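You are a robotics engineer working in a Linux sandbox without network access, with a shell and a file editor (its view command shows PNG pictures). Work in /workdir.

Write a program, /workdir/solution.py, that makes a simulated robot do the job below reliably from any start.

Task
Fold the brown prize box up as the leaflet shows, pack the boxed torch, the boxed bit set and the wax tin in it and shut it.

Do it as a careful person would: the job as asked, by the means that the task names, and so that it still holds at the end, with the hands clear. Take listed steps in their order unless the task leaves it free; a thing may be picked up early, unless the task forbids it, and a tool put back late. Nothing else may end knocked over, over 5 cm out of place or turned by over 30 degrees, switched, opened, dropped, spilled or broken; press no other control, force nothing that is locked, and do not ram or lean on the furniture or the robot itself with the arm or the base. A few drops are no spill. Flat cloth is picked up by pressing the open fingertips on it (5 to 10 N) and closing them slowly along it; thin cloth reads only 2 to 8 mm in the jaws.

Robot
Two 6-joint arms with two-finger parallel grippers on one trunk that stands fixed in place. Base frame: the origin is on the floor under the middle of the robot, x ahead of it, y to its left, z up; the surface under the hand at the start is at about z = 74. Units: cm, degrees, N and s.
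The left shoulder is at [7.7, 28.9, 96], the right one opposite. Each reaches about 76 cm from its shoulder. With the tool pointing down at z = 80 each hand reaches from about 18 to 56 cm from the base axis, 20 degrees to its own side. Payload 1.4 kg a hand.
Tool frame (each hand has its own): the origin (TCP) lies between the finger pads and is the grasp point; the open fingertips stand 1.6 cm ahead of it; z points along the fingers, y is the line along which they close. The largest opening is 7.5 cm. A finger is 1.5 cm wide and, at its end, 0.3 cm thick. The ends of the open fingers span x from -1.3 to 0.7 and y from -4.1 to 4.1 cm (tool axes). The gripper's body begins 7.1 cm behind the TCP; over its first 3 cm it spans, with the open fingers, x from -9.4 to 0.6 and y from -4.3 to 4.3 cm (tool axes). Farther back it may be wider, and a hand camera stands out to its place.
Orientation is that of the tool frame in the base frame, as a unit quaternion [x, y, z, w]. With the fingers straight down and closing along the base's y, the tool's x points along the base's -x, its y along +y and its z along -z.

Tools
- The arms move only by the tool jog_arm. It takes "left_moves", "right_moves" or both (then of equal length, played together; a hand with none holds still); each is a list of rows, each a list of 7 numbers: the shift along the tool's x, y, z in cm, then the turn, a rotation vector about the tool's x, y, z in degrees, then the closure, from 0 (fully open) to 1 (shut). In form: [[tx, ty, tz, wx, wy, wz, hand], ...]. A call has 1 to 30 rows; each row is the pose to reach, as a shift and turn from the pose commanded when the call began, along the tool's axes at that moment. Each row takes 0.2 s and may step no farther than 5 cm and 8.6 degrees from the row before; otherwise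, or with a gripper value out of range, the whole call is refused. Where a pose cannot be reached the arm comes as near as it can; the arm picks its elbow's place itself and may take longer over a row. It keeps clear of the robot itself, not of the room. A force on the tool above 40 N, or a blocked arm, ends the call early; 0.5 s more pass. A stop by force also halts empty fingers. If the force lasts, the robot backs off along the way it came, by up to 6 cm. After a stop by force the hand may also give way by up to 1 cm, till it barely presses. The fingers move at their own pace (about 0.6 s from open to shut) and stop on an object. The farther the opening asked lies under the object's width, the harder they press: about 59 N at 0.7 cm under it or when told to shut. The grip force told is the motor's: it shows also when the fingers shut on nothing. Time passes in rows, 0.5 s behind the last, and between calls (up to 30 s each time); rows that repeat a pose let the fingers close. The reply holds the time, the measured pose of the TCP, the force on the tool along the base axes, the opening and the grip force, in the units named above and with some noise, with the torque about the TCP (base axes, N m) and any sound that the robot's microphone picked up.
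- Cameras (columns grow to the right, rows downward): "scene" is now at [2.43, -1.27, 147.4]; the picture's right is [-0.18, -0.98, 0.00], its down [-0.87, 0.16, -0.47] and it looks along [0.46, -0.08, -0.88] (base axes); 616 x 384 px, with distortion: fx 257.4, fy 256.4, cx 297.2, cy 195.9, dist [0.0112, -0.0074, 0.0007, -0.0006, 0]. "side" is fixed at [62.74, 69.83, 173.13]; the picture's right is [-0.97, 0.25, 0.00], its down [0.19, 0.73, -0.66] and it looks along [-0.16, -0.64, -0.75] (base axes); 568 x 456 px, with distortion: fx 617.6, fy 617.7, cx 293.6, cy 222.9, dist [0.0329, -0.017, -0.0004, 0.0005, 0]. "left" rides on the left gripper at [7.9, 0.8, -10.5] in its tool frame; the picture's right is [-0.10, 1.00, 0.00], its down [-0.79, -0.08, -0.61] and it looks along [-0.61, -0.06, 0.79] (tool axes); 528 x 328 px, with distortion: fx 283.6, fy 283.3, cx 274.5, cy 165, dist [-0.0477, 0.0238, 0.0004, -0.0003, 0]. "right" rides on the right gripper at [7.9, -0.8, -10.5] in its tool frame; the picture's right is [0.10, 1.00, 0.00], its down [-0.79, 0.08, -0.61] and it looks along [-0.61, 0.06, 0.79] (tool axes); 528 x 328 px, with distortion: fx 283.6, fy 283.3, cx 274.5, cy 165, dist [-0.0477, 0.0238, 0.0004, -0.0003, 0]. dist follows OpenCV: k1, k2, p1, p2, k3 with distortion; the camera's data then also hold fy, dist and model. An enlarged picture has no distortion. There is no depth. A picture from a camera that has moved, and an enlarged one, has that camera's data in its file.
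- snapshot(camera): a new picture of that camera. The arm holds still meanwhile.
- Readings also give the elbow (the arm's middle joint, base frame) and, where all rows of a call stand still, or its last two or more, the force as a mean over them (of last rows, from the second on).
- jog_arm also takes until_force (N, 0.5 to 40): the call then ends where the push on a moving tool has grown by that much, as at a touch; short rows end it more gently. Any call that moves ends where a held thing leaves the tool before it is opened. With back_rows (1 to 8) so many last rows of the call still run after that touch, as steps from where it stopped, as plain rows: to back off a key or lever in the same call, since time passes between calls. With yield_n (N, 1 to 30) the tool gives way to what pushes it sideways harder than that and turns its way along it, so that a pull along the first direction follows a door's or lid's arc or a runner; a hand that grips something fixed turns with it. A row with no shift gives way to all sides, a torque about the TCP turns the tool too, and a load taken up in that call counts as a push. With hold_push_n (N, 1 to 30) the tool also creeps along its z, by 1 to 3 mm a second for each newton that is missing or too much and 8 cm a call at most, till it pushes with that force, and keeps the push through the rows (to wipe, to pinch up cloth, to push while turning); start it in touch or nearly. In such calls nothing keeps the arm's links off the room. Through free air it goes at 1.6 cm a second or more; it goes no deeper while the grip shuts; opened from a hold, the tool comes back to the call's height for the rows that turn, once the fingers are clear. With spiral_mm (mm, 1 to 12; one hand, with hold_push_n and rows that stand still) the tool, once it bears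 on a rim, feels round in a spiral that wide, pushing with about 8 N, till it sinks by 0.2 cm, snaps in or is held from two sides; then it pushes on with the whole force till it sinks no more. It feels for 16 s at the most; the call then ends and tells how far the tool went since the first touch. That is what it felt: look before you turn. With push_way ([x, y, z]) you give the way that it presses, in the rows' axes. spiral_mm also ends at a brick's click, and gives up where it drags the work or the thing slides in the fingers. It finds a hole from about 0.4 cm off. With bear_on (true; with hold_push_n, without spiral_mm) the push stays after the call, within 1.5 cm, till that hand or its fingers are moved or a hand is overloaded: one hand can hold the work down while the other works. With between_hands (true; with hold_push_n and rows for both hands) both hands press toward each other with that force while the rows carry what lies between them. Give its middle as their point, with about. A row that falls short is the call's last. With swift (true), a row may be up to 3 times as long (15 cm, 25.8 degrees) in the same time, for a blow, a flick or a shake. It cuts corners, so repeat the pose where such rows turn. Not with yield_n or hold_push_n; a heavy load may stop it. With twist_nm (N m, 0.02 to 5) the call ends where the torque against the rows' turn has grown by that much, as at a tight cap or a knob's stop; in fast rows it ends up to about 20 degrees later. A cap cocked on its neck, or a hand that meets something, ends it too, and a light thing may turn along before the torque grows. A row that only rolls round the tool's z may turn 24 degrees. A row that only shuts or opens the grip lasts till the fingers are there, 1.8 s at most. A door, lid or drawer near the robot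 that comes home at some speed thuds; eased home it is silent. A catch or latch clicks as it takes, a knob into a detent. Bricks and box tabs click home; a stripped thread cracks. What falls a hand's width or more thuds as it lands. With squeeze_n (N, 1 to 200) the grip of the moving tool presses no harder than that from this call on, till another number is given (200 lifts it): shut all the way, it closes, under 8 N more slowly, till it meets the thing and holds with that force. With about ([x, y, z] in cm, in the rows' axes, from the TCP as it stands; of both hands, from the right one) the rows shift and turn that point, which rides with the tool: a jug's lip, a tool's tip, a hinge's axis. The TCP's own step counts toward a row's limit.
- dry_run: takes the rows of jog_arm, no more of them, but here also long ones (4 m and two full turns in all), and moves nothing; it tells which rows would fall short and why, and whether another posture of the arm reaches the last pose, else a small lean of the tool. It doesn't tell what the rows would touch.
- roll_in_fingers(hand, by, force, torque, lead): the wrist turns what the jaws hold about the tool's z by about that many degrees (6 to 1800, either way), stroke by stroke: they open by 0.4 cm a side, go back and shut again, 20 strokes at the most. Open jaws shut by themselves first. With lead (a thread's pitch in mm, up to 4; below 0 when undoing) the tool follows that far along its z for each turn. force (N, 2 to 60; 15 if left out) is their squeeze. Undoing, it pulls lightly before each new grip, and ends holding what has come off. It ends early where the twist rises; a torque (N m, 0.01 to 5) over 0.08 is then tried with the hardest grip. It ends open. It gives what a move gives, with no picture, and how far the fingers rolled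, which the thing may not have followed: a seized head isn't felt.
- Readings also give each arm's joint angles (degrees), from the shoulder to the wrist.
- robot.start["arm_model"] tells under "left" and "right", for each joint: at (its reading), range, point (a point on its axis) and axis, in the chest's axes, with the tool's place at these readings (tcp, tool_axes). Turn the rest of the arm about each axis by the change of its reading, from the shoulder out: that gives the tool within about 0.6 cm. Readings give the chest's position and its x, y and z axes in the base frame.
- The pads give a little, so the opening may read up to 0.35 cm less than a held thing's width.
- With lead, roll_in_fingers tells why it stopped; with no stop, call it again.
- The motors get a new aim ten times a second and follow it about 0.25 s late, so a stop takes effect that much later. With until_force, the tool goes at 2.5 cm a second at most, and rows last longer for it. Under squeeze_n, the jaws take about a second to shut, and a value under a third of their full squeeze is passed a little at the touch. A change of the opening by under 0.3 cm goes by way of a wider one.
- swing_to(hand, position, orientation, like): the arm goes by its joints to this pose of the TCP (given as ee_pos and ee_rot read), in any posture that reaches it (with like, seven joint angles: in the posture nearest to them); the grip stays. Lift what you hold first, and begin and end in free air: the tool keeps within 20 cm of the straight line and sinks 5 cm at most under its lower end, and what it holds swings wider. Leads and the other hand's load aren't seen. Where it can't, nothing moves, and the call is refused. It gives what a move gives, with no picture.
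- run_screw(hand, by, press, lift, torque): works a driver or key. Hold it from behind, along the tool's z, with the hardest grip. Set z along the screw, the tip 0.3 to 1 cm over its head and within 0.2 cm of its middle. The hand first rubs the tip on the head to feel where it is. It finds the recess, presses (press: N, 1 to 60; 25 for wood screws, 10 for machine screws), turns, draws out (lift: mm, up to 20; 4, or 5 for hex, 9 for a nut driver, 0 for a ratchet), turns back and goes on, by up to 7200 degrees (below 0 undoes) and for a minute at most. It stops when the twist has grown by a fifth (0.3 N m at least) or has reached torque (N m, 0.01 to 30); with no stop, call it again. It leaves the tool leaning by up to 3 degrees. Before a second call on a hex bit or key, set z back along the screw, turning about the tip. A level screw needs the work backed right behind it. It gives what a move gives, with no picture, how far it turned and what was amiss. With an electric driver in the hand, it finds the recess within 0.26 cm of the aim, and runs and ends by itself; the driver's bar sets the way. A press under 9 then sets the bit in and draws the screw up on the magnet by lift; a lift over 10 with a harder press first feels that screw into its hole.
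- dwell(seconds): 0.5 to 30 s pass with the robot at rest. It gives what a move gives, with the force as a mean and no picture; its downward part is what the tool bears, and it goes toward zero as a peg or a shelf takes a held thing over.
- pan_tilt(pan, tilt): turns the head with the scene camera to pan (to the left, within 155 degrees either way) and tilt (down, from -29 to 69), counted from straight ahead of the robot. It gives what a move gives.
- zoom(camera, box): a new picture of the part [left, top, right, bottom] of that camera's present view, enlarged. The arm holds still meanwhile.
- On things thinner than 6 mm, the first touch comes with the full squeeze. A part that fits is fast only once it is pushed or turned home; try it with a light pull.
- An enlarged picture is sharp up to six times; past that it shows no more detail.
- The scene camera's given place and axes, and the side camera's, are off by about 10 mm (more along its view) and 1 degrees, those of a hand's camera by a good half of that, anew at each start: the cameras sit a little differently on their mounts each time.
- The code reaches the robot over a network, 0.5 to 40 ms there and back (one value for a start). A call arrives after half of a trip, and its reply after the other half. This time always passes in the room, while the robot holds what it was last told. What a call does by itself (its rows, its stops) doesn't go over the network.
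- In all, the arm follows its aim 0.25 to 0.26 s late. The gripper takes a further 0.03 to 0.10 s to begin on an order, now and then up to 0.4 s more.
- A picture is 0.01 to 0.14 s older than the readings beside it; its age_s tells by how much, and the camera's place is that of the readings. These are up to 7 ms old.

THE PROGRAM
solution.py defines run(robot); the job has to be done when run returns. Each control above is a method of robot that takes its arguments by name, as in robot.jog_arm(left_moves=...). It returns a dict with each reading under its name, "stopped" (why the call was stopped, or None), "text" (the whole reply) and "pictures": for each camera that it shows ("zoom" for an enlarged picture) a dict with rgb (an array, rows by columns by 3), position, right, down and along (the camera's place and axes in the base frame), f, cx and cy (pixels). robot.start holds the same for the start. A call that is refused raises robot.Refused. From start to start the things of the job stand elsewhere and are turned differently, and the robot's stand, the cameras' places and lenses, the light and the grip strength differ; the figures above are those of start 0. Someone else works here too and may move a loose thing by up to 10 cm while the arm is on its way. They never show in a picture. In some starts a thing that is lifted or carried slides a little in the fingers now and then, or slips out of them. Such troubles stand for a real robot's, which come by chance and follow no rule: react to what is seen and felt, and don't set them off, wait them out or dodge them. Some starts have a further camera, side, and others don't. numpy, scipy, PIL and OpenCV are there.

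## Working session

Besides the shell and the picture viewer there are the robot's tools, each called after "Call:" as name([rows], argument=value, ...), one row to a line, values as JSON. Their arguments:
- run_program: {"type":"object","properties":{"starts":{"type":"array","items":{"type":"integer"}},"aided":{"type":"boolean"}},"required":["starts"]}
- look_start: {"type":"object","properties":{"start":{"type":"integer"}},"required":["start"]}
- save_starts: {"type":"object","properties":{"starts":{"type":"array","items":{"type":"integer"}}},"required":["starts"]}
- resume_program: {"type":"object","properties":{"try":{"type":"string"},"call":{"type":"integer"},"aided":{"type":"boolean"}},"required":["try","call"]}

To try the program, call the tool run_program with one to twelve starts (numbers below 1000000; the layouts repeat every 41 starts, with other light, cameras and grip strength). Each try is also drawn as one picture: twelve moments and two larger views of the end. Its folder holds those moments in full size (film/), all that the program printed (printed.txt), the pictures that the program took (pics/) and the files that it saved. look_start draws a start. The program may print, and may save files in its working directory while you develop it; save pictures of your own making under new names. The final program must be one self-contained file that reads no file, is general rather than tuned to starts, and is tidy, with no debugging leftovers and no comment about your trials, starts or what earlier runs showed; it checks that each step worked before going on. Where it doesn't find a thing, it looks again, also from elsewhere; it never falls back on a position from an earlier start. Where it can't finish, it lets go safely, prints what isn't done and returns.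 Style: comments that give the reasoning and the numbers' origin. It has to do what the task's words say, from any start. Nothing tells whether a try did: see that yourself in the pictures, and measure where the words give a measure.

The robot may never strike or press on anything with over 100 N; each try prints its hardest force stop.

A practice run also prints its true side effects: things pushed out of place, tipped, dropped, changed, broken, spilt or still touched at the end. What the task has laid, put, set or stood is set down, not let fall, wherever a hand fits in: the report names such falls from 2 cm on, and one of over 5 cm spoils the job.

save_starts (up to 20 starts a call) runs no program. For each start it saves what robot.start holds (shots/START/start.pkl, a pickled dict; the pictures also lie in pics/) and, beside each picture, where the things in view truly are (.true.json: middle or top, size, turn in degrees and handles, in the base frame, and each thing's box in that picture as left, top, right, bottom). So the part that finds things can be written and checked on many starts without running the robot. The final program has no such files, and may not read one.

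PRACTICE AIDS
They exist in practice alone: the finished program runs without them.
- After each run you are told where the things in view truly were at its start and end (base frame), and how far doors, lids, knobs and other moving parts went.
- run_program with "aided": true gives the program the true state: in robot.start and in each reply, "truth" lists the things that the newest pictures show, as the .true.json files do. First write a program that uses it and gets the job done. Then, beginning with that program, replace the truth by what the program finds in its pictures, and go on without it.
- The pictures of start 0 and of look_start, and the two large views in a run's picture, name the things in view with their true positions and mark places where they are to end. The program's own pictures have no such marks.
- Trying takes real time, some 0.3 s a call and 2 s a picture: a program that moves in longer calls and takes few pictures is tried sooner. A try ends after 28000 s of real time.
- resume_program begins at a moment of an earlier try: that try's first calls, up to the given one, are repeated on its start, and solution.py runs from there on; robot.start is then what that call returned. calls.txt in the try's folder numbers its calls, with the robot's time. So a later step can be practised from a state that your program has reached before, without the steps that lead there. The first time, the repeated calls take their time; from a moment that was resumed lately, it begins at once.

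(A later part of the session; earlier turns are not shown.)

```bash
cd /workdir && cat src/65_survey.py src/80_pack.py
```

```text
# ------------------------------------------------------------------ looking

LOOK_MARGIN = 4         # the width of table that a picture shows round the box


class Moved(Trouble):
    """Something no longer lies where it was seen."""


class Ready(Exception):
    """Ends the rehearsal of a step: a way to do it has been found."""


class Survey(Planner):
    """Finds the things, calibrates the head camera and both arms on the flat blank, and keeps watch."""

    def __init__(self, robot):
        super().__init__(robot)
        self.pan = robot.start["head pan, tilt"][0]
        self.last_look, self.wary, self.rehearsing = None, True, False

    def face(self, pan):
        self.robot.pan_tilt(pan=float(pan), tilt=58)
        return self.head_view()

    def seek(self, what, search, *views):
        """Try `search` on these pictures, then with the head turned aside, then on the hands' pictures."""
        def pictures():
            yield from views
            yield from [self.face(self.pan + turn) for turn in (50, 25, -25, -50, 0)][::-1]
            yield from map(self.hand_view, HANDS)

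        for view in pictures():
            if pose := search(view):
                return pose
        raise Trouble("the %s was not found" % what)

    def find_box(self, cards, turns, reach):
        def search(view):
            score, pose = max((search_box(view, card, turns, reach) for card in cards), key=lambda pair: pair[0])
            return pose if score > 0.5 else None
        return self.seek("box", search, self.face(self.pan))

    def find_items(self, *views):
        def search(view):           # of an item that the picture's border cuts, the turn can't be told
            pose = search_item(view, item, self.card, (item.pose or self.card.pose).p)
            return pose if pose and view.holds(view.project(pose @ item.rim), view.scale(pose.p)).all() else None

        for item in self.items:
            item.pose = self.seek(item.name, search, *views)
            rim = item.pose @ item.rim
            item.packed = zone_gap(self.card.pose.inv() @ rim).min() > -0.8
            self.clutter = max(self.clutter, self.along_table(rim).max() + 3.5)

    def look_round(self):
        """Find the blank and calibrate the head camera on it, then find the things round it and the items."""
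        self.run({hand: self.through(hand, [arm.parked], FULL_OPENING) for hand, arm in self.arms.items()})
        self.head_fix = Pose()
        blank = self.find_box([Card(on_table(40, 0, 0))], range(-180, 180, 4), 80)
        self.pan = atan2(*blank.p[1::-1]) / 2
        self.face(self.pan)
        view = self.head_view(Card(blank).corners, 6)
        fix = view.locate(blank, (2, 2), (24, 12, 6, 3, 3))[0] @ view.pose.inv()
        # All is measured against the blank from here on. The search gave its turn only roughly.
        untwist = Pose(blank.p, RZ(-fix.yaw)) @ Pose(-blank.p)
        self.card, self.head_fix = Card(untwist @ blank), untwist @ fix
        wide = self.head_view()
        self.leaflet = search_leaflet(wide, self.card.pose)
        self.table_edge = search_table_edge(wide, self.card.pose, self.leaflet)
        # Toward the right, only the room round the parked arm and the blank is known to be free.
        span = self.along_table(self.card.corners)
        self.wall, self.clutter = min(self.along_table(self.arms["right"].foot) - 17, span.min() - 5), span.max()
        self.items = [item.at(None) for item in ITEMS]
        self.find_items(wide)
        for arm in self.arms.values():          # at a table that stands askew, a parked hand must not shade the box
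            arm.parked[0] = arm.side * (PARKED_TURN + max(arm.side * self.table_edge.yaw, 0))

    def calibration_tour(self, arm, count):
        """Postures over the blank that show it well and differ as much as possible."""
        lens, blank, options = self.lenses[arm.name], self.card.pose, []
        for a in self.chance.uniform(-1, 1, (4000, 6)):
            place = blank @ (V(0, -3, 13) + a[:3] * V(12, 20, 5))
            bearing = atan2(*(arm.foot - place)[1::-1])
            q = arm.joints_for(Pose(place, RZ(bearing) @ RX(40 * a[3]) @ tool(110 * a[4], 20 + 35 * a[5])))
            if joint_margin(q) < 8 or q[2] < 45:          # how far the arm may stretch is not known yet
                continue
            uv = lens.project(blank @ BLANK_POINTS, arm.true_camera(q, arm.errors))
            seen = lens.holds(uv, 25) & (uv[:, 1] < 0.62 * lens.rgb.shape[0])        # the fingers fill the rest
            if min((abs(BLANK_NORMALS[seen, :2]) > 0.7).sum(0)) < 30:
                continue
            balls = arm_balls(arm, q, FULL_OPENING)
            if min(self.room_gap(balls), cart_gap(arm, q, FULL_OPENING) + 4, (balls[:, 2] - balls[:, 3]).min() - TABLE) > 5.5:
                options.append(q)
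        if len(options) < count:
            raise Trouble("the blank is out of the %s hand's reach" % arm.name)
        options = np.array(options)
        scaled = options / options.std(0)
        chosen = [np.linalg.norm(scaled - scaled.mean(0), axis=1).argmin()]
        while len(chosen) < count:
            chosen.append(cdist(scaled, scaled[chosen]).min(1).argmax())
        tour = [chosen.pop(0)]
        while chosen:
            tour.append(min(chosen, key=lambda k: abs(options[k] - options[tour[-1]]).max()))
            chosen.remove(tour[-1])
        return options[tour]

    def calibrate(self, arm):
        """Find the errors in the arm's readings from its camera's pictures of the blank."""
        def misfits(errors, shots):
            return [view.misfit(edges, arm.true_camera(q, errors)) for view, q, edges in shots]

        def fit(shots):
            arm.errors = ARM_SPREAD * robust_fit(lambda x: np.concatenate(misfits(x * ARM_SPREAD, shots)) / 6,
                                                 arm.errors / ARM_SPREAD, 3)[0]

        for _ in range(3):
            arm.errors, before, shots = 0 * ARM_SPREAD, self.card, []
            for q in self.calibration_tour(arm, 12):
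                path = self.route(arm.name, stop(arm.tip_at(q), FULL_OPENING), self.arms[other(arm.name)].q)
                self.play({arm.name: path + path[-1:] * 5})         # pictures lag the readings, so the arm must be at rest
                view = self.hand_view(arm.name)
                _, edges = view.locate(before.pose, (1.5, 4), (40, 30, 20, 12, 6, 3, 3))
                if len(edges[0]) > 50:
                    shots.append((view, arm.link_angles, edges))
                    fit(shots)
            self.note_cal(arm, shots, misfits(arm.errors, shots))
            shots = [shot for shot, off in zip(shots, misfits(arm.errors, shots)) if np.sqrt(np.mean(off ** 2)) < 3]
            self.observe(before)
            if len(shots) >= 8 and (before.pose.gap(self.card.pose) < V(0.4, 1.2)).all():
                return fit(shots)
        raise Trouble("the %s arm could not be calibrated" % arm.name)

    def match_box(self, guesses):
        """Fit the box to an enlarged picture and tell whether it fits well."""
        points = np.vstack([guess.corners for guess in guesses])
        match = BoxMatch(self.head_view(points, LOOK_MARGIN), guesses[0].pose.p, self.table_edge)
        self.card, self.last_look = match.best(guesses), (points, match)
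        self.note_fit(match.misfit(self.card))
        return match.misfit(self.card) < 12 and match.view.holds(match.view.project(self.card.corners)).all()

    def observe(self, *guesses):
        """Take the hands away and see how the box is folded and where everything lies."""
        self.rest(*HANDS)
        if not self.match_box(guesses):
            pose = self.find_box(guesses, range(-60, 61, 4), 22)        # farther off, a wooden board would pass for the shut box
            self.match_box([Card(pose, guess.angles) for guess in guesses])
        if self.card.angles["front wall"] > 78:         # it stands upright only when rolled, which hides the rest
            self.card = self.card.bent(ROLLED)
        if self.card.lid_turn < 80:
            self.find_items(self.last_look[1].view, self.head_view())

    def approach(self, places):
        """Bring hands to the start of a stroke, and make sure that nobody has moved the box meanwhile."""
        if self.rehearsing:
            raise Ready
        self.travel(places)
        if self.wary:
            points, before = self.last_look
            view = self.head_view(points, LOOK_MARGIN)
            # Card on what was bare table tells. The hands' shadows are brownish too, but much fainter.
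            card = (view.card_evidence() > 0.7) & (view.brown > 0.38 * before.view.smooth[..., 0])
            gained = broad_area(card & (before.brown < -0.7), 0.4, view.scale(self.card.pose.p))
            self.note_gain(gained)
            if gained > 2:
                raise Moved("the box has been moved")


# ------------------------------------------------------------------ packing

# Places on the floor to try for the middle of an item.
ZONE_GRID = np.array([(x, y, 1.0) for x in np.linspace(-5.6, 5.6, 17) for y in np.linspace(-5, 3.6, 14)])
LIFT = 5.8              # clears the other items, and lets the hand's camera see the one below it
CARRY = 7.3             # the walls are 4.4 cm high, and an item may hang 1.5 cm lower than it is meant to
AMPLE_GAP, LEAST_GAP = 1.0, 0.45        # between items, which are set down to within about 0.4 cm


def item_grip(item, turn, tilt, shift, rock):
    """The fingertips' pose in an item's frame: astride it, `shift` from its middle and 0.6 cm above its underside."""
    R = RZ(turn) @ RX(rock) @ tool(0, tilt)
    x, y, _ = R @ V(0.4, 0, 0.8)          # from the middle of the pads' contact to the tips
    return lifted(Pose((x + shift, y, 0.6 - item.size[2] / 2 + item.size[1] / 2 * abs(sin(rock))), R))


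class Packer(Folder):
    """Lays the items side by side on the box's floor."""

    fallen = None           # an item that has just slipped out of the fingers; it is set down anew

    def places_for(self, item, gap):
        """Poses on the box's floor that leave room for the items still outside."""
        others = [thing for thing in self.items if thing is not item]
        inside = [thing.at(self.card.pose.inv() @ thing.pose) for thing in others if thing.packed]
        waiting = [min(thing.radius, thing.size[0] / 2) + 0.2 for thing in others if not thing.packed]
        free = np.min([zone_gap(ZONE_GRID)] + [thing.distance(ZONE_GRID) - gap for thing in inside], 0)
        places = []
        for spot, yaw in product(ZONE_GRID[free > item.size[1] / 2], range(0, 360, 15)):
            laid = item.at(Pose((*spot[:2], CARD + item.size[2] / 2), RZ(yaw)))
            if zone_gap(laid.pose @ item.rim).min() < 0 or any(
                    min(thing.distance(laid.pose @ item.rim).min(), laid.distance(thing.pose @ thing.rim).min()) < gap
                    for thing in inside):
                continue
            spots = [ZONE_GRID[np.minimum(free, laid.distance(ZONE_GRID) - gap) > radius] for radius in waiting]
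            if all(map(len, spots)) and (len(spots) < 2 or cdist(*spots).max() > sum(waiting)):
                places.append(self.card.pose @ laid.pose)
        return places

    def free_places(self, item, hand, reach):
        """Poses on the table within this reach of an arm's foot that leave room for the fingers round an item."""
        foot, places = self.arms[hand].foot, []
        for radius, bearing, yaw in product(np.arange(reach, 30, -2), range(-60, 61, 2), range(0, 360, 20)):
            place = on_table(*(foot + radius * RZ(bearing)[:, 0])[:2], yaw).shifted(V(0, 0, item.size[2] / 2))
            rim = place @ item.rim
            balls = np.c_[rim, np.zeros(len(rim))]
            room = min(self.room_gap(balls), self.inside_edge(rim).min(), -(self.leaflet.inv() @ rim)[:, 0].max())
            if room > 2.5 and self.gaps(balls, self.card, [item.name]).min() > 2.5:
                places.append(place)
        return places

    def carry_stroke(self, item, places):
        """The best way to take an item across its width and set it down at one of these poses."""
        wide, spare, picks = item.size[1] + 2.2, 0.4 * (item.size[0] - item.size[1]), []
        for hand, turn, tilt, shift, rock in product(HANDS, range(0, 360, 30 if item.round else 180),
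                                                     (0, -15, 15, -30, 30, 37, 44), {0, -spare, spare}, (0, -12, 12, -24, 24)):
            if item.size[1] * abs(sin(rock)) > item.size[2] - 0.9:      # the higher finger would miss its side
                continue
            down = stop(item.pose @ item_grip(item, turn, tilt, shift, rock), wide)
            picks.append(Stroke(hand, [up(down, LIFT), down], [self.card] * 2,
                                abs(tilt) / 100 + abs(shift) / 20 + abs(rock) / 40, (turn, tilt, shift)))
        for pick in allowed(picks, [item.name]):
            self.rate(pick)
        picks = sorted((pick for pick in picks if pick.joints), key=lambda pick: -pick.score)
        chance, strokes = np.random.default_rng(0), []
        for pick in islice(cycle(picks[:24]), 1200 if places else 0):
            place, rock = places[chance.integers(len(places))], chance.choice((0, 0, -10, 10))
            first = item.pose @ item_grip(item, *pick.detail, 0)         # the jaws square the item up as they shut
            last = stop(place @ item_grip(item, *pick.detail, rock), item.size[1] + 0.8)
            height = CARRY + pick.stops[1][0].p[2] - first.p[2]
            # The hand turns the way round that its roll joint allows.
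            change = np.subtract(*map(self.arms[pick.hand].joints_for, (last[0], first)))
            turn = change[0] - change[5] + wrap(place.yaw - item.pose.yaw - change[0] + change[5])
            # The way goes toward the robot first, so that the item clears the leaflet's end.
            way = [up(stop(Pose(first.p + V(2 - share, share, 1) * share * (last[0].p - first.p),
                                RZ(share * turn) @ first.R), item.size[1]), height) for share in (0.25, 0.5, 0.75)]
            strokes.append(Stroke(pick.hand, [*pick.stops, *way, up(last, height), last], [self.card] * 7,
                                  pick.cost + abs(rock) / 40))
        return self.best_alone(allowed(strokes, [item.name, "floor"]))

    def pack_stroke(self, item):
        """Lay an item in the box, or do what is needed before that can be done."""
        for gap in AMPLE_GAP, LEAST_GAP:
            with suppress(NoRoom):
                return self.carry(item, places := self.places_for(item, gap))
        if places:              # the slanting grip that reaches far out doesn't fit into the box
            reach, hand = min((np.linalg.norm((item.pose.p - arm.foot)[:2]), hand) for hand, arm in self.arms.items())
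            return self.carry(item, self.free_places(item, hand, min(reach - 6, 50)))
        for thing in self.items[::-1]:
            if thing.packed and (places := self.places_for(thing, AMPLE_GAP)):          # it has slipped into the way
                return self.carry(thing, places)
        raise Trouble("there is no room in the box for the " + item.name)

    def carry(self, item, places):
        """Take a last look at an item from just above it, grip it and set it down at one of these poses."""
        stroke = self.carry_stroke(item, places)
        hand, arm = stroke.hand, self.arms[stroke.hand]
        above, down, *way, over, last = stroke.stops
        self.approach({hand: above})
        seen = search_item(self.hand_view(hand), item, self.card, item.pose.p)
        if self.wary and not (seen and item.distance(seen @ item.rim).max() < 1.2):
            raise Moved("the %s has been moved" % item.name)
        down = down[0].shifted(np.clip((seen or item.pose).p - item.pose.p, -0.8, 0.8))
        self.go(hand, down, down, speed=8)
        self.go(hand, *[stop(down, 0)] * 4, squeeze_n=30)
        self.note_grip(item, seen, arm)
        if arm.opening < 1.5:
            raise Trouble("the fingers missed the " + item.name)
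        poses = [place[0] for place in (above, *way, over)]
        try:
            self.go(hand, *poses, speed=14, carrying=True)
            self.peek(cam=hand)
            self.go(hand, last[0].shifted(V(0, 0, -0.2)), speed=6)
            if self.above_aim(hand) > 1.6:          # the lowest item is 2 cm high
                raise Trouble("the %s met something on its way down" % item.name)
        except Trouble:
            if arm.opening > 1.5:           # it is still held, so it is put back rather than let fall
                self.go(hand, *poses[np.argmin([arm.target.gap(pose)[0] for pose in poses])::-1], down)
            else:
                self.fallen = item
            raise
        arm.asked_opening = arm.opening
        last = stop(last[0], max(last[1], arm.opening + 0.8))
        self.go(hand, last, last, last, over, squeeze_n=200)
```

```bash
cd /workdir && cat src/35_track.py; sed -n '/^class Card/,$p' src/25_card.py; cat dev/x.py
```

```text
# ------------------------------------------------------------------ matching models to pictures

# The edges that are cut across the flutes, where the corrugation shows: panel and corner numbers.
FLUTED = {name: [k for k, step in enumerate(np.diff(panel.flat @ panel.corners, axis=0)) if abs(step[1]) > 1.9]
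          for name, panel in PANELS.items() if name.startswith(tuple(SIDES))}
SLABS = {name: np.vstack([panel.corners + V(0, 0, face * CARD / 2) for face in (-1, 1)]) for name, panel in PANELS.items()}


def silhouettes(project, card):
    """Each panel's corners, projected."""
    bodies = [card.frame[name] @ corners for name, corners in SLABS.items()]
    return dict(zip(SLABS, np.split(project(np.vstack(bodies)), np.cumsum([len(body) for body in bodies]))))


def disc(width):
    return cv2.getStructuringElement(cv2.MORPH_ELLIPSE, (int(width) | 1,) * 2)


def broad_area(mask, width, scale):
    """The area of those parts of a mask that are at least this wide (all in cm)."""
    return cv2.morphologyEx(mask.astype(np.uint8), cv2.MORPH_OPEN, disc(width * scale)).sum() / scale ** 2


def evolve(score, x, spread, rounds=14):
    """Maximise a rough function: draw guesses round x, and draw the next ones like the best of those."""
    chance, shape, count = np.random.default_rng(0), np.diag(np.square(spread)), 12 + 3 * len(x)
    for _ in range(rounds):
        guesses = chance.multivariate_normal(x, shape, count)
        best = guesses[np.argsort([-score(guess) for guess in guesses])[:count // 4]]
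        shape, x = 0.35 * shape + 0.5 * (best - x).T @ (best - x) / len(best), best.mean(0)
    return x


class BoxMatch:
    """Tells how well a state of the box explains a picture: its silhouette should cover what is
    brown and nothing grey, and its raised edges should lie where corrugation shows."""

    def __init__(self, view, place, table_edge):
        self.view, self.scale = view, view.scale(place)
        self.brown = view.card_evidence()
        beyond = view.project(table_edge @ V((0.3, -50, 0), (0.3, 50, 0), (-25, 50, 0), (-25, -50, 0)))
        self.brown[filled(self.brown.shape, [beyond]) > 0] = 0           # the room's floor is as brown as the card
        light = np.log(view.smooth[..., 0] + 25)
        speckle = np.sqrt(np.maximum(cv2.cornerMinEigenVal(light, 5), 0))       # straight edges don't count
        grain = np.median(speckle[::4, ::4])
        self.flutes = np.clip((speckle - 2 * grain) / 0.12, 0, 1) * (cv2.blur(self.brown, (5, 5)) > 0)

    def misfit(self, card):
        """The area of bare table inside this state's silhouette, and of card just outside it.
        Where packed things may show, any colour will do."""
        mask = filled(self.brown.shape, silhouettes(self.view.project, card).values())
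        wrong = np.where(mask, -self.brown, self.brown * cv2.dilate(mask, disc(3 * self.scale))) > 0.5
        contents = filled(mask.shape, [self.view.project(card.pose @ V(*product(*zip(*ZONE), (0, 3))))])
        return broad_area(wrong & (contents == 0), 0.7, self.scale)

    def score(self, card):
        """In square centimetres of picture explained."""
        bodies = silhouettes(self.view.project, card)
        mask, lines = filled(self.brown.shape, bodies.values()), np.zeros(self.brown.shape, np.uint8)
        for name, starts in FLUTED.items():
            middle = np.round(16 * bodies[name].reshape(2, -1, 2).mean(0)).astype(np.int32)
            cv2.polylines(lines, [middle[k:k + 2] for k in starts], False, 1, shift=4)
        return (np.vdot(self.brown, mask) / self.scale + 0.6 * np.vdot(self.flutes, lines)) / self.scale

    def best(self, guesses):
        """The state that fits best, sought from each of these guesses. It is likelier that a crease
        lies between the angles guessed for it than elsewhere; that matters for a flap whose
        silhouette is the same whether it leans to or from the camera."""
        names = list(PANELS)[1:]
        angles = V(*[[guess.angles[name] for name in names] for guess in guesses])
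        low, high = angles.min(0), angles.max(0)
        loose = [name for name, span in zip(names, high - low) if span > 3]

        def score(card):
            folds = V(*[card.angles[name] for name in names])
            return self.score(card) - np.minimum(0.2 * abs(folds - np.clip(folds, low, high)), 8).sum()

        def scan(card, name, angles):
            return max((card.bent({name: angle}) for angle in [card.angles[name], *angles]), key=score)

        def polish(card, free, spread, rounds):
            def state(x):
                return Card(on_table(*x[:3]), {**card.angles, **dict(zip(free, abs(x[3:])))})
            start = V(*card.pose.p[:2], card.pose.yaw, *[card.angles[name] for name in free])
            return state(evolve(lambda x: score(state(x)), start, spread * V(1, 1, 3, *[12] * len(free)), rounds))

        def rough(card):
            card = polish(card, loose, 1.0, 7)
            for name in loose:
                card = scan(card, name, range(0, 101, 6))
            return polish(card, loose, 0.4, 6)

        card = polish(max(map(rough, guesses), key=score), loose, 0.25, 10 + len(loose))
        for name in names:
            card = scan(card, name, [*range(0, 101, 10), *abs(card.angles[name] + V(-6, -3, 3, 6))])
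        return polish(card, (), 0.06, 4)


# A map of the table's level that covers all that the arms can reach.
MAP_CELL = 0.5
MAP_X, MAP_Y = np.arange(-5, 95, MAP_CELL), np.arange(-90, 70, MAP_CELL)


def search_box(view, card, turns, reach):
    """How well the box, folded as it is, matches within `reach` of its place (1 at best), and its rough
    pose there: its silhouette, with a margin of bare table, is slid and turned over a map of what is brown."""
    def onto_map(points):
        rays = points - view.pose.p
        return (points + rays * (TABLE - points[:, 2:]) / rays[:, 2:] - card.pose.p)[:, :2] / MAP_CELL + half

    cells = np.stack([*np.meshgrid(MAP_X, MAP_Y), np.full((len(MAP_Y), len(MAP_X)), TABLE)], -1)
    uv, near = view.project(cells), np.linalg.norm(cells - card.pose.p, axis=2) < reach
    evidence, half, best = sample(view.card_evidence(), uv) * view.holds(uv, 0), 70, (-1, None)
    for turn in turns:
        turned = Card(card.pose @ Pose(R=RZ(turn)), card.angles)
        shape = filled((2 * half + 1,) * 2, silhouettes(onto_map, turned).values())
        margin = cv2.dilate(shape, disc(9)) - shape
        match = cv2.filter2D(evidence, -1, 0.6 * shape / shape.sum() - 0.4 * margin / margin.sum())
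        _, score, _, (column, row) = cv2.minMaxLoc(match * near)
        if score > best[0]:
            best = score, on_table(MAP_X[column], MAP_Y[row], turned.pose.yaw)
    return best


def search_item(view, item, card, near):
    """The item's pose, or None: its shape is fitted to each patch of its colour, and of
    those that fit well the one nearest to the place `near` is taken."""
    hue, vivid, light = np.moveaxis(cv2.cvtColor(view.smooth, cv2.COLOR_RGB2HSV), -1, 0)
    coloured = ((abs(wrap(hue - item.hue)) < 22) & (vivid > 0.35) & (light > 18)).astype(np.uint8)
    patches, _ = cv2.findContours(cv2.morphologyEx(coloured, cv2.MORPH_CLOSE, disc(0.6 * view.scale(near))),
                                  cv2.RETR_EXTERNAL, cv2.CHAIN_APPROX_SIMPLE)
    walls = filled(coloured.shape, [body for name, body in silhouettes(view.project, card).items() if card.angles[name] > 30])
    body = np.vstack([item.rim + V(0, 0, item.size[2] / 2 - down) for down in (0, item.painted)])
    found = []
    for hull in (cv2.convexHull(patch)[:, 0] for patch in patches if cv2.contourArea(patch) > 30):
        centre, sides, yaw = cv2.minAreaRect(view.ground(hull, TABLE + item.size[2])[:, :2].astype(np.float32))
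        if not 0.3 < np.prod(sides) / item.size[:2].prod() < 2.5:
            continue
        level = item.size[2] / 2 + CARD * (card.distance(V((*centre, TABLE)), ["floor"])[0] < CARD)
        low = np.maximum(hull.min(0) - np.ptp(hull, axis=0).max(), 0)
        window = tuple(map(slice, low[::-1], (hull.max(0) + np.ptp(hull, axis=0).max())[::-1]))
        seen = filled(coloured.shape, [hull])[window]
        bare = ((seen | walls[window]) == 0) & (light[window] > 25)     # behind a wall or in the dark it may go on

        def overlap(x):
            shape = filled(seen.shape, [view.project(on_table(*x) @ (body + V(0, 0, level))) - low])
            return np.count_nonzero(shape & seen) / np.count_nonzero(seen | shape & bare)

        x = evolve(overlap, V(*centre, yaw + 90 * (sides[0] < sides[1])), (0.7, 0.7, 12), 10)
        if overlap(x) > 0.6:
            found.append((overlap(x) - np.linalg.norm(x[:2] - near[:2]) / 100, on_table(*x).shifted(V(0, 0, level))))
    return max(found, key=lambda pair: pair[0])[1] if found else None


def steps_across(view, frame, offsets, along):
    """How much brighter the table's level is just beyond each line x = offset of a frame than
    just before it, at these places along the line and in each colour. Thin dark lines don't count."""
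    def brightest(reach):
        points = V(*product(offsets, along, [0]))[:, None] + np.outer(reach, V(1, 0, 0))
        return np.log(sample(view.smooth, view.project(frame @ points)).max(1) + 20)
    return (brightest((0.4, 0.8, 1.2)) - brightest((-0.4, -1.0, -1.6))).reshape(len(offsets), len(along), 3)


def search_leaflet(view, blank):
    """A frame at the left end of the foot of the white leaflet that stands behind the blank; x points into it."""
    offsets, along, best = np.arange(13, 32, 0.4), np.arange(-20, 45), (-1, None)
    for turn in range(-40, 41, 2):
        frame = blank @ Pose((0, -6, 0), RZ(turn))
        scores = np.percentile(steps_across(view, frame, offsets, along[5:36:2]).min(2), 30, axis=1)
        if scores.max() > best[0]:
            best = scores.max(), frame @ Pose((offsets[scores.argmax()], 0, 0))
    step, foot = best
    shows = steps_across(view, foot, (-0.8, 0, 0.8), along).min(2).max(0) > step / 2
    return foot @ Pose((0, along[np.cumsum(shows - 0.5).argmax()] + 1, 0))


def search_table_edge(view, blank, leaflet):
    """A frame on the table's front edge, with x toward the blank: the nearest long line at which the
    blue-grey top begins."""
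    offsets, along = np.arange(-5, -35, -0.4), np.arange(-30, 56, 2)
    frames = [on_table(*blank.p[:2], leaflet.yaw + turn) for turn in range(-10, 11)]
    scores = V(*[np.clip(steps_across(view, frame, offsets, along)[..., 2], -0.25, 0.25).mean(1) for frame in frames])
    turn, offset = np.unravel_index((scores * 0.97 ** -offsets).argmax(), scores.shape)
    return frames[turn] @ Pose((offsets[offset], 0, 0))
class Card:
    """Where the box lies and how far each crease is folded (0 is flat)."""

    def __init__(self, pose, angles=None):
        self.pose, self.angles = pose, {**dict.fromkeys(PANELS, 0.0), **(angles or {})}
        self.crease, self.frame = {}, {}        # a panel's frame before and after its own fold
        carried = {None: pose}
        for name, panel in PANELS.items():
            self.crease[name] = carried[panel.parent] @ panel.flat
            self.frame[name] = self.crease[name] @ Pose(R=RY(self.angles[name]))
            carried[name] = self.frame[name] @ panel.flat.inv()

    def bent(self, angles):
        return Card(self.pose, {**self.angles, **angles})

    @property
    def rolled(self):
        return self.angles["wall top"] + self.angles["inner wall"] > 175 and self.angles["front wall"] > 85

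    @property
    def lid_turn(self):
        """0 with the lid flat on the table, 180 with it shut."""
        return self.angles["back wall"] + self.angles["lid"]

    @property
    def corners(self):
        return np.vstack([self.frame[name] @ panel.corners for name, panel in PANELS.items()])

    def distance(self, points, names=PANELS):
        """From each point to the nearest of these panels."""
        nearest = np.full(len(points), 99.0)
        for name in names:
            local = (points - self.frame[name].p) @ self.frame[name].R
            outside = local - np.clip(local, PANELS[name].low, PANELS[name].high)
            nearest = np.minimum(nearest, np.sqrt((outside ** 2).sum(1)) - CARD / 2)
        return nearest


# The part of the floor that the lid's wings and flap leave free.
ZONE = V(-7.3, -6.7), V(7.3, 5.3)


def zone_gap(points):
    """How far inside that part these points of the box frame lie."""
    return np.minimum(points[..., :2] - ZONE[0], ZONE[1] - points[..., :2]).min(-1)


class Item:
    """A thing to pack: its length, width and height, its hue in degrees, how far down from
    its top that colour goes, and the pose of its middle."""

    def __init__(self, name, size, hue, painted, pose=None):
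        self.name, self.size, self.hue, self.painted, self.pose = name, V(*size), hue, painted, pose
        self.round, self.packed = size[0] == size[1], False
        ring = np.arange(0, 360, 22.5) if self.round else V(45, 135, 225, 315)
        self.rim = np.c_[cos(ring), sin(ring), 0 * ring] * self.size / (2 if self.round else np.sqrt(2))
        self.rim = np.linspace(self.rim, np.roll(self.rim, 1, 0), 16 // len(ring), False).reshape(-1, 3)
        self.radius = np.linalg.norm(self.rim[0])

    def at(self, pose):
        return Item(self.name, self.size, self.hue, self.painted, pose)

    def distance(self, points):
        local = abs(self.pose.inv() @ points)
        if self.round:
            local = np.c_[np.hypot(local[:, 0], local[:, 1]), 0 * local[:, 1], local[:, 2]]
        return np.linalg.norm(np.maximum(local - self.size / 2, 0), axis=1)


ITEMS = [Item("boxed torch", (9.8, 3.2, 2.6), 220, 2.6), Item("boxed bit set", (6.6, 4.2, 2.0), 352, 2.0),
         Item("wax tin", (4.7, 4.7, 2.0), 122, 0.8)]
class Dev(Logged,Job): pass
def script(robot):
    if robot.start['time']>1:
        job=resume(Dev,robot); job.tries=Counter(); job.wary=False; job.summary=''; job.survey=lambda:None
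    else: job=Dev(robot)
    try:
        job.survey(); vars(job).pop('survey',0); print('room',job.leaflet.p,job.leaflet.yaw,job.table_edge.p,job.table_edge.yaw,job.wall,job.clutter); job.work(); job.summary+=' DONE'
    except (Trouble,robot.Refused) as e: job.summary+=' GAVE UP '+str(e); job.let_go()
    finally: builtins.print(job.summary)
MOST_TRIES=3
```

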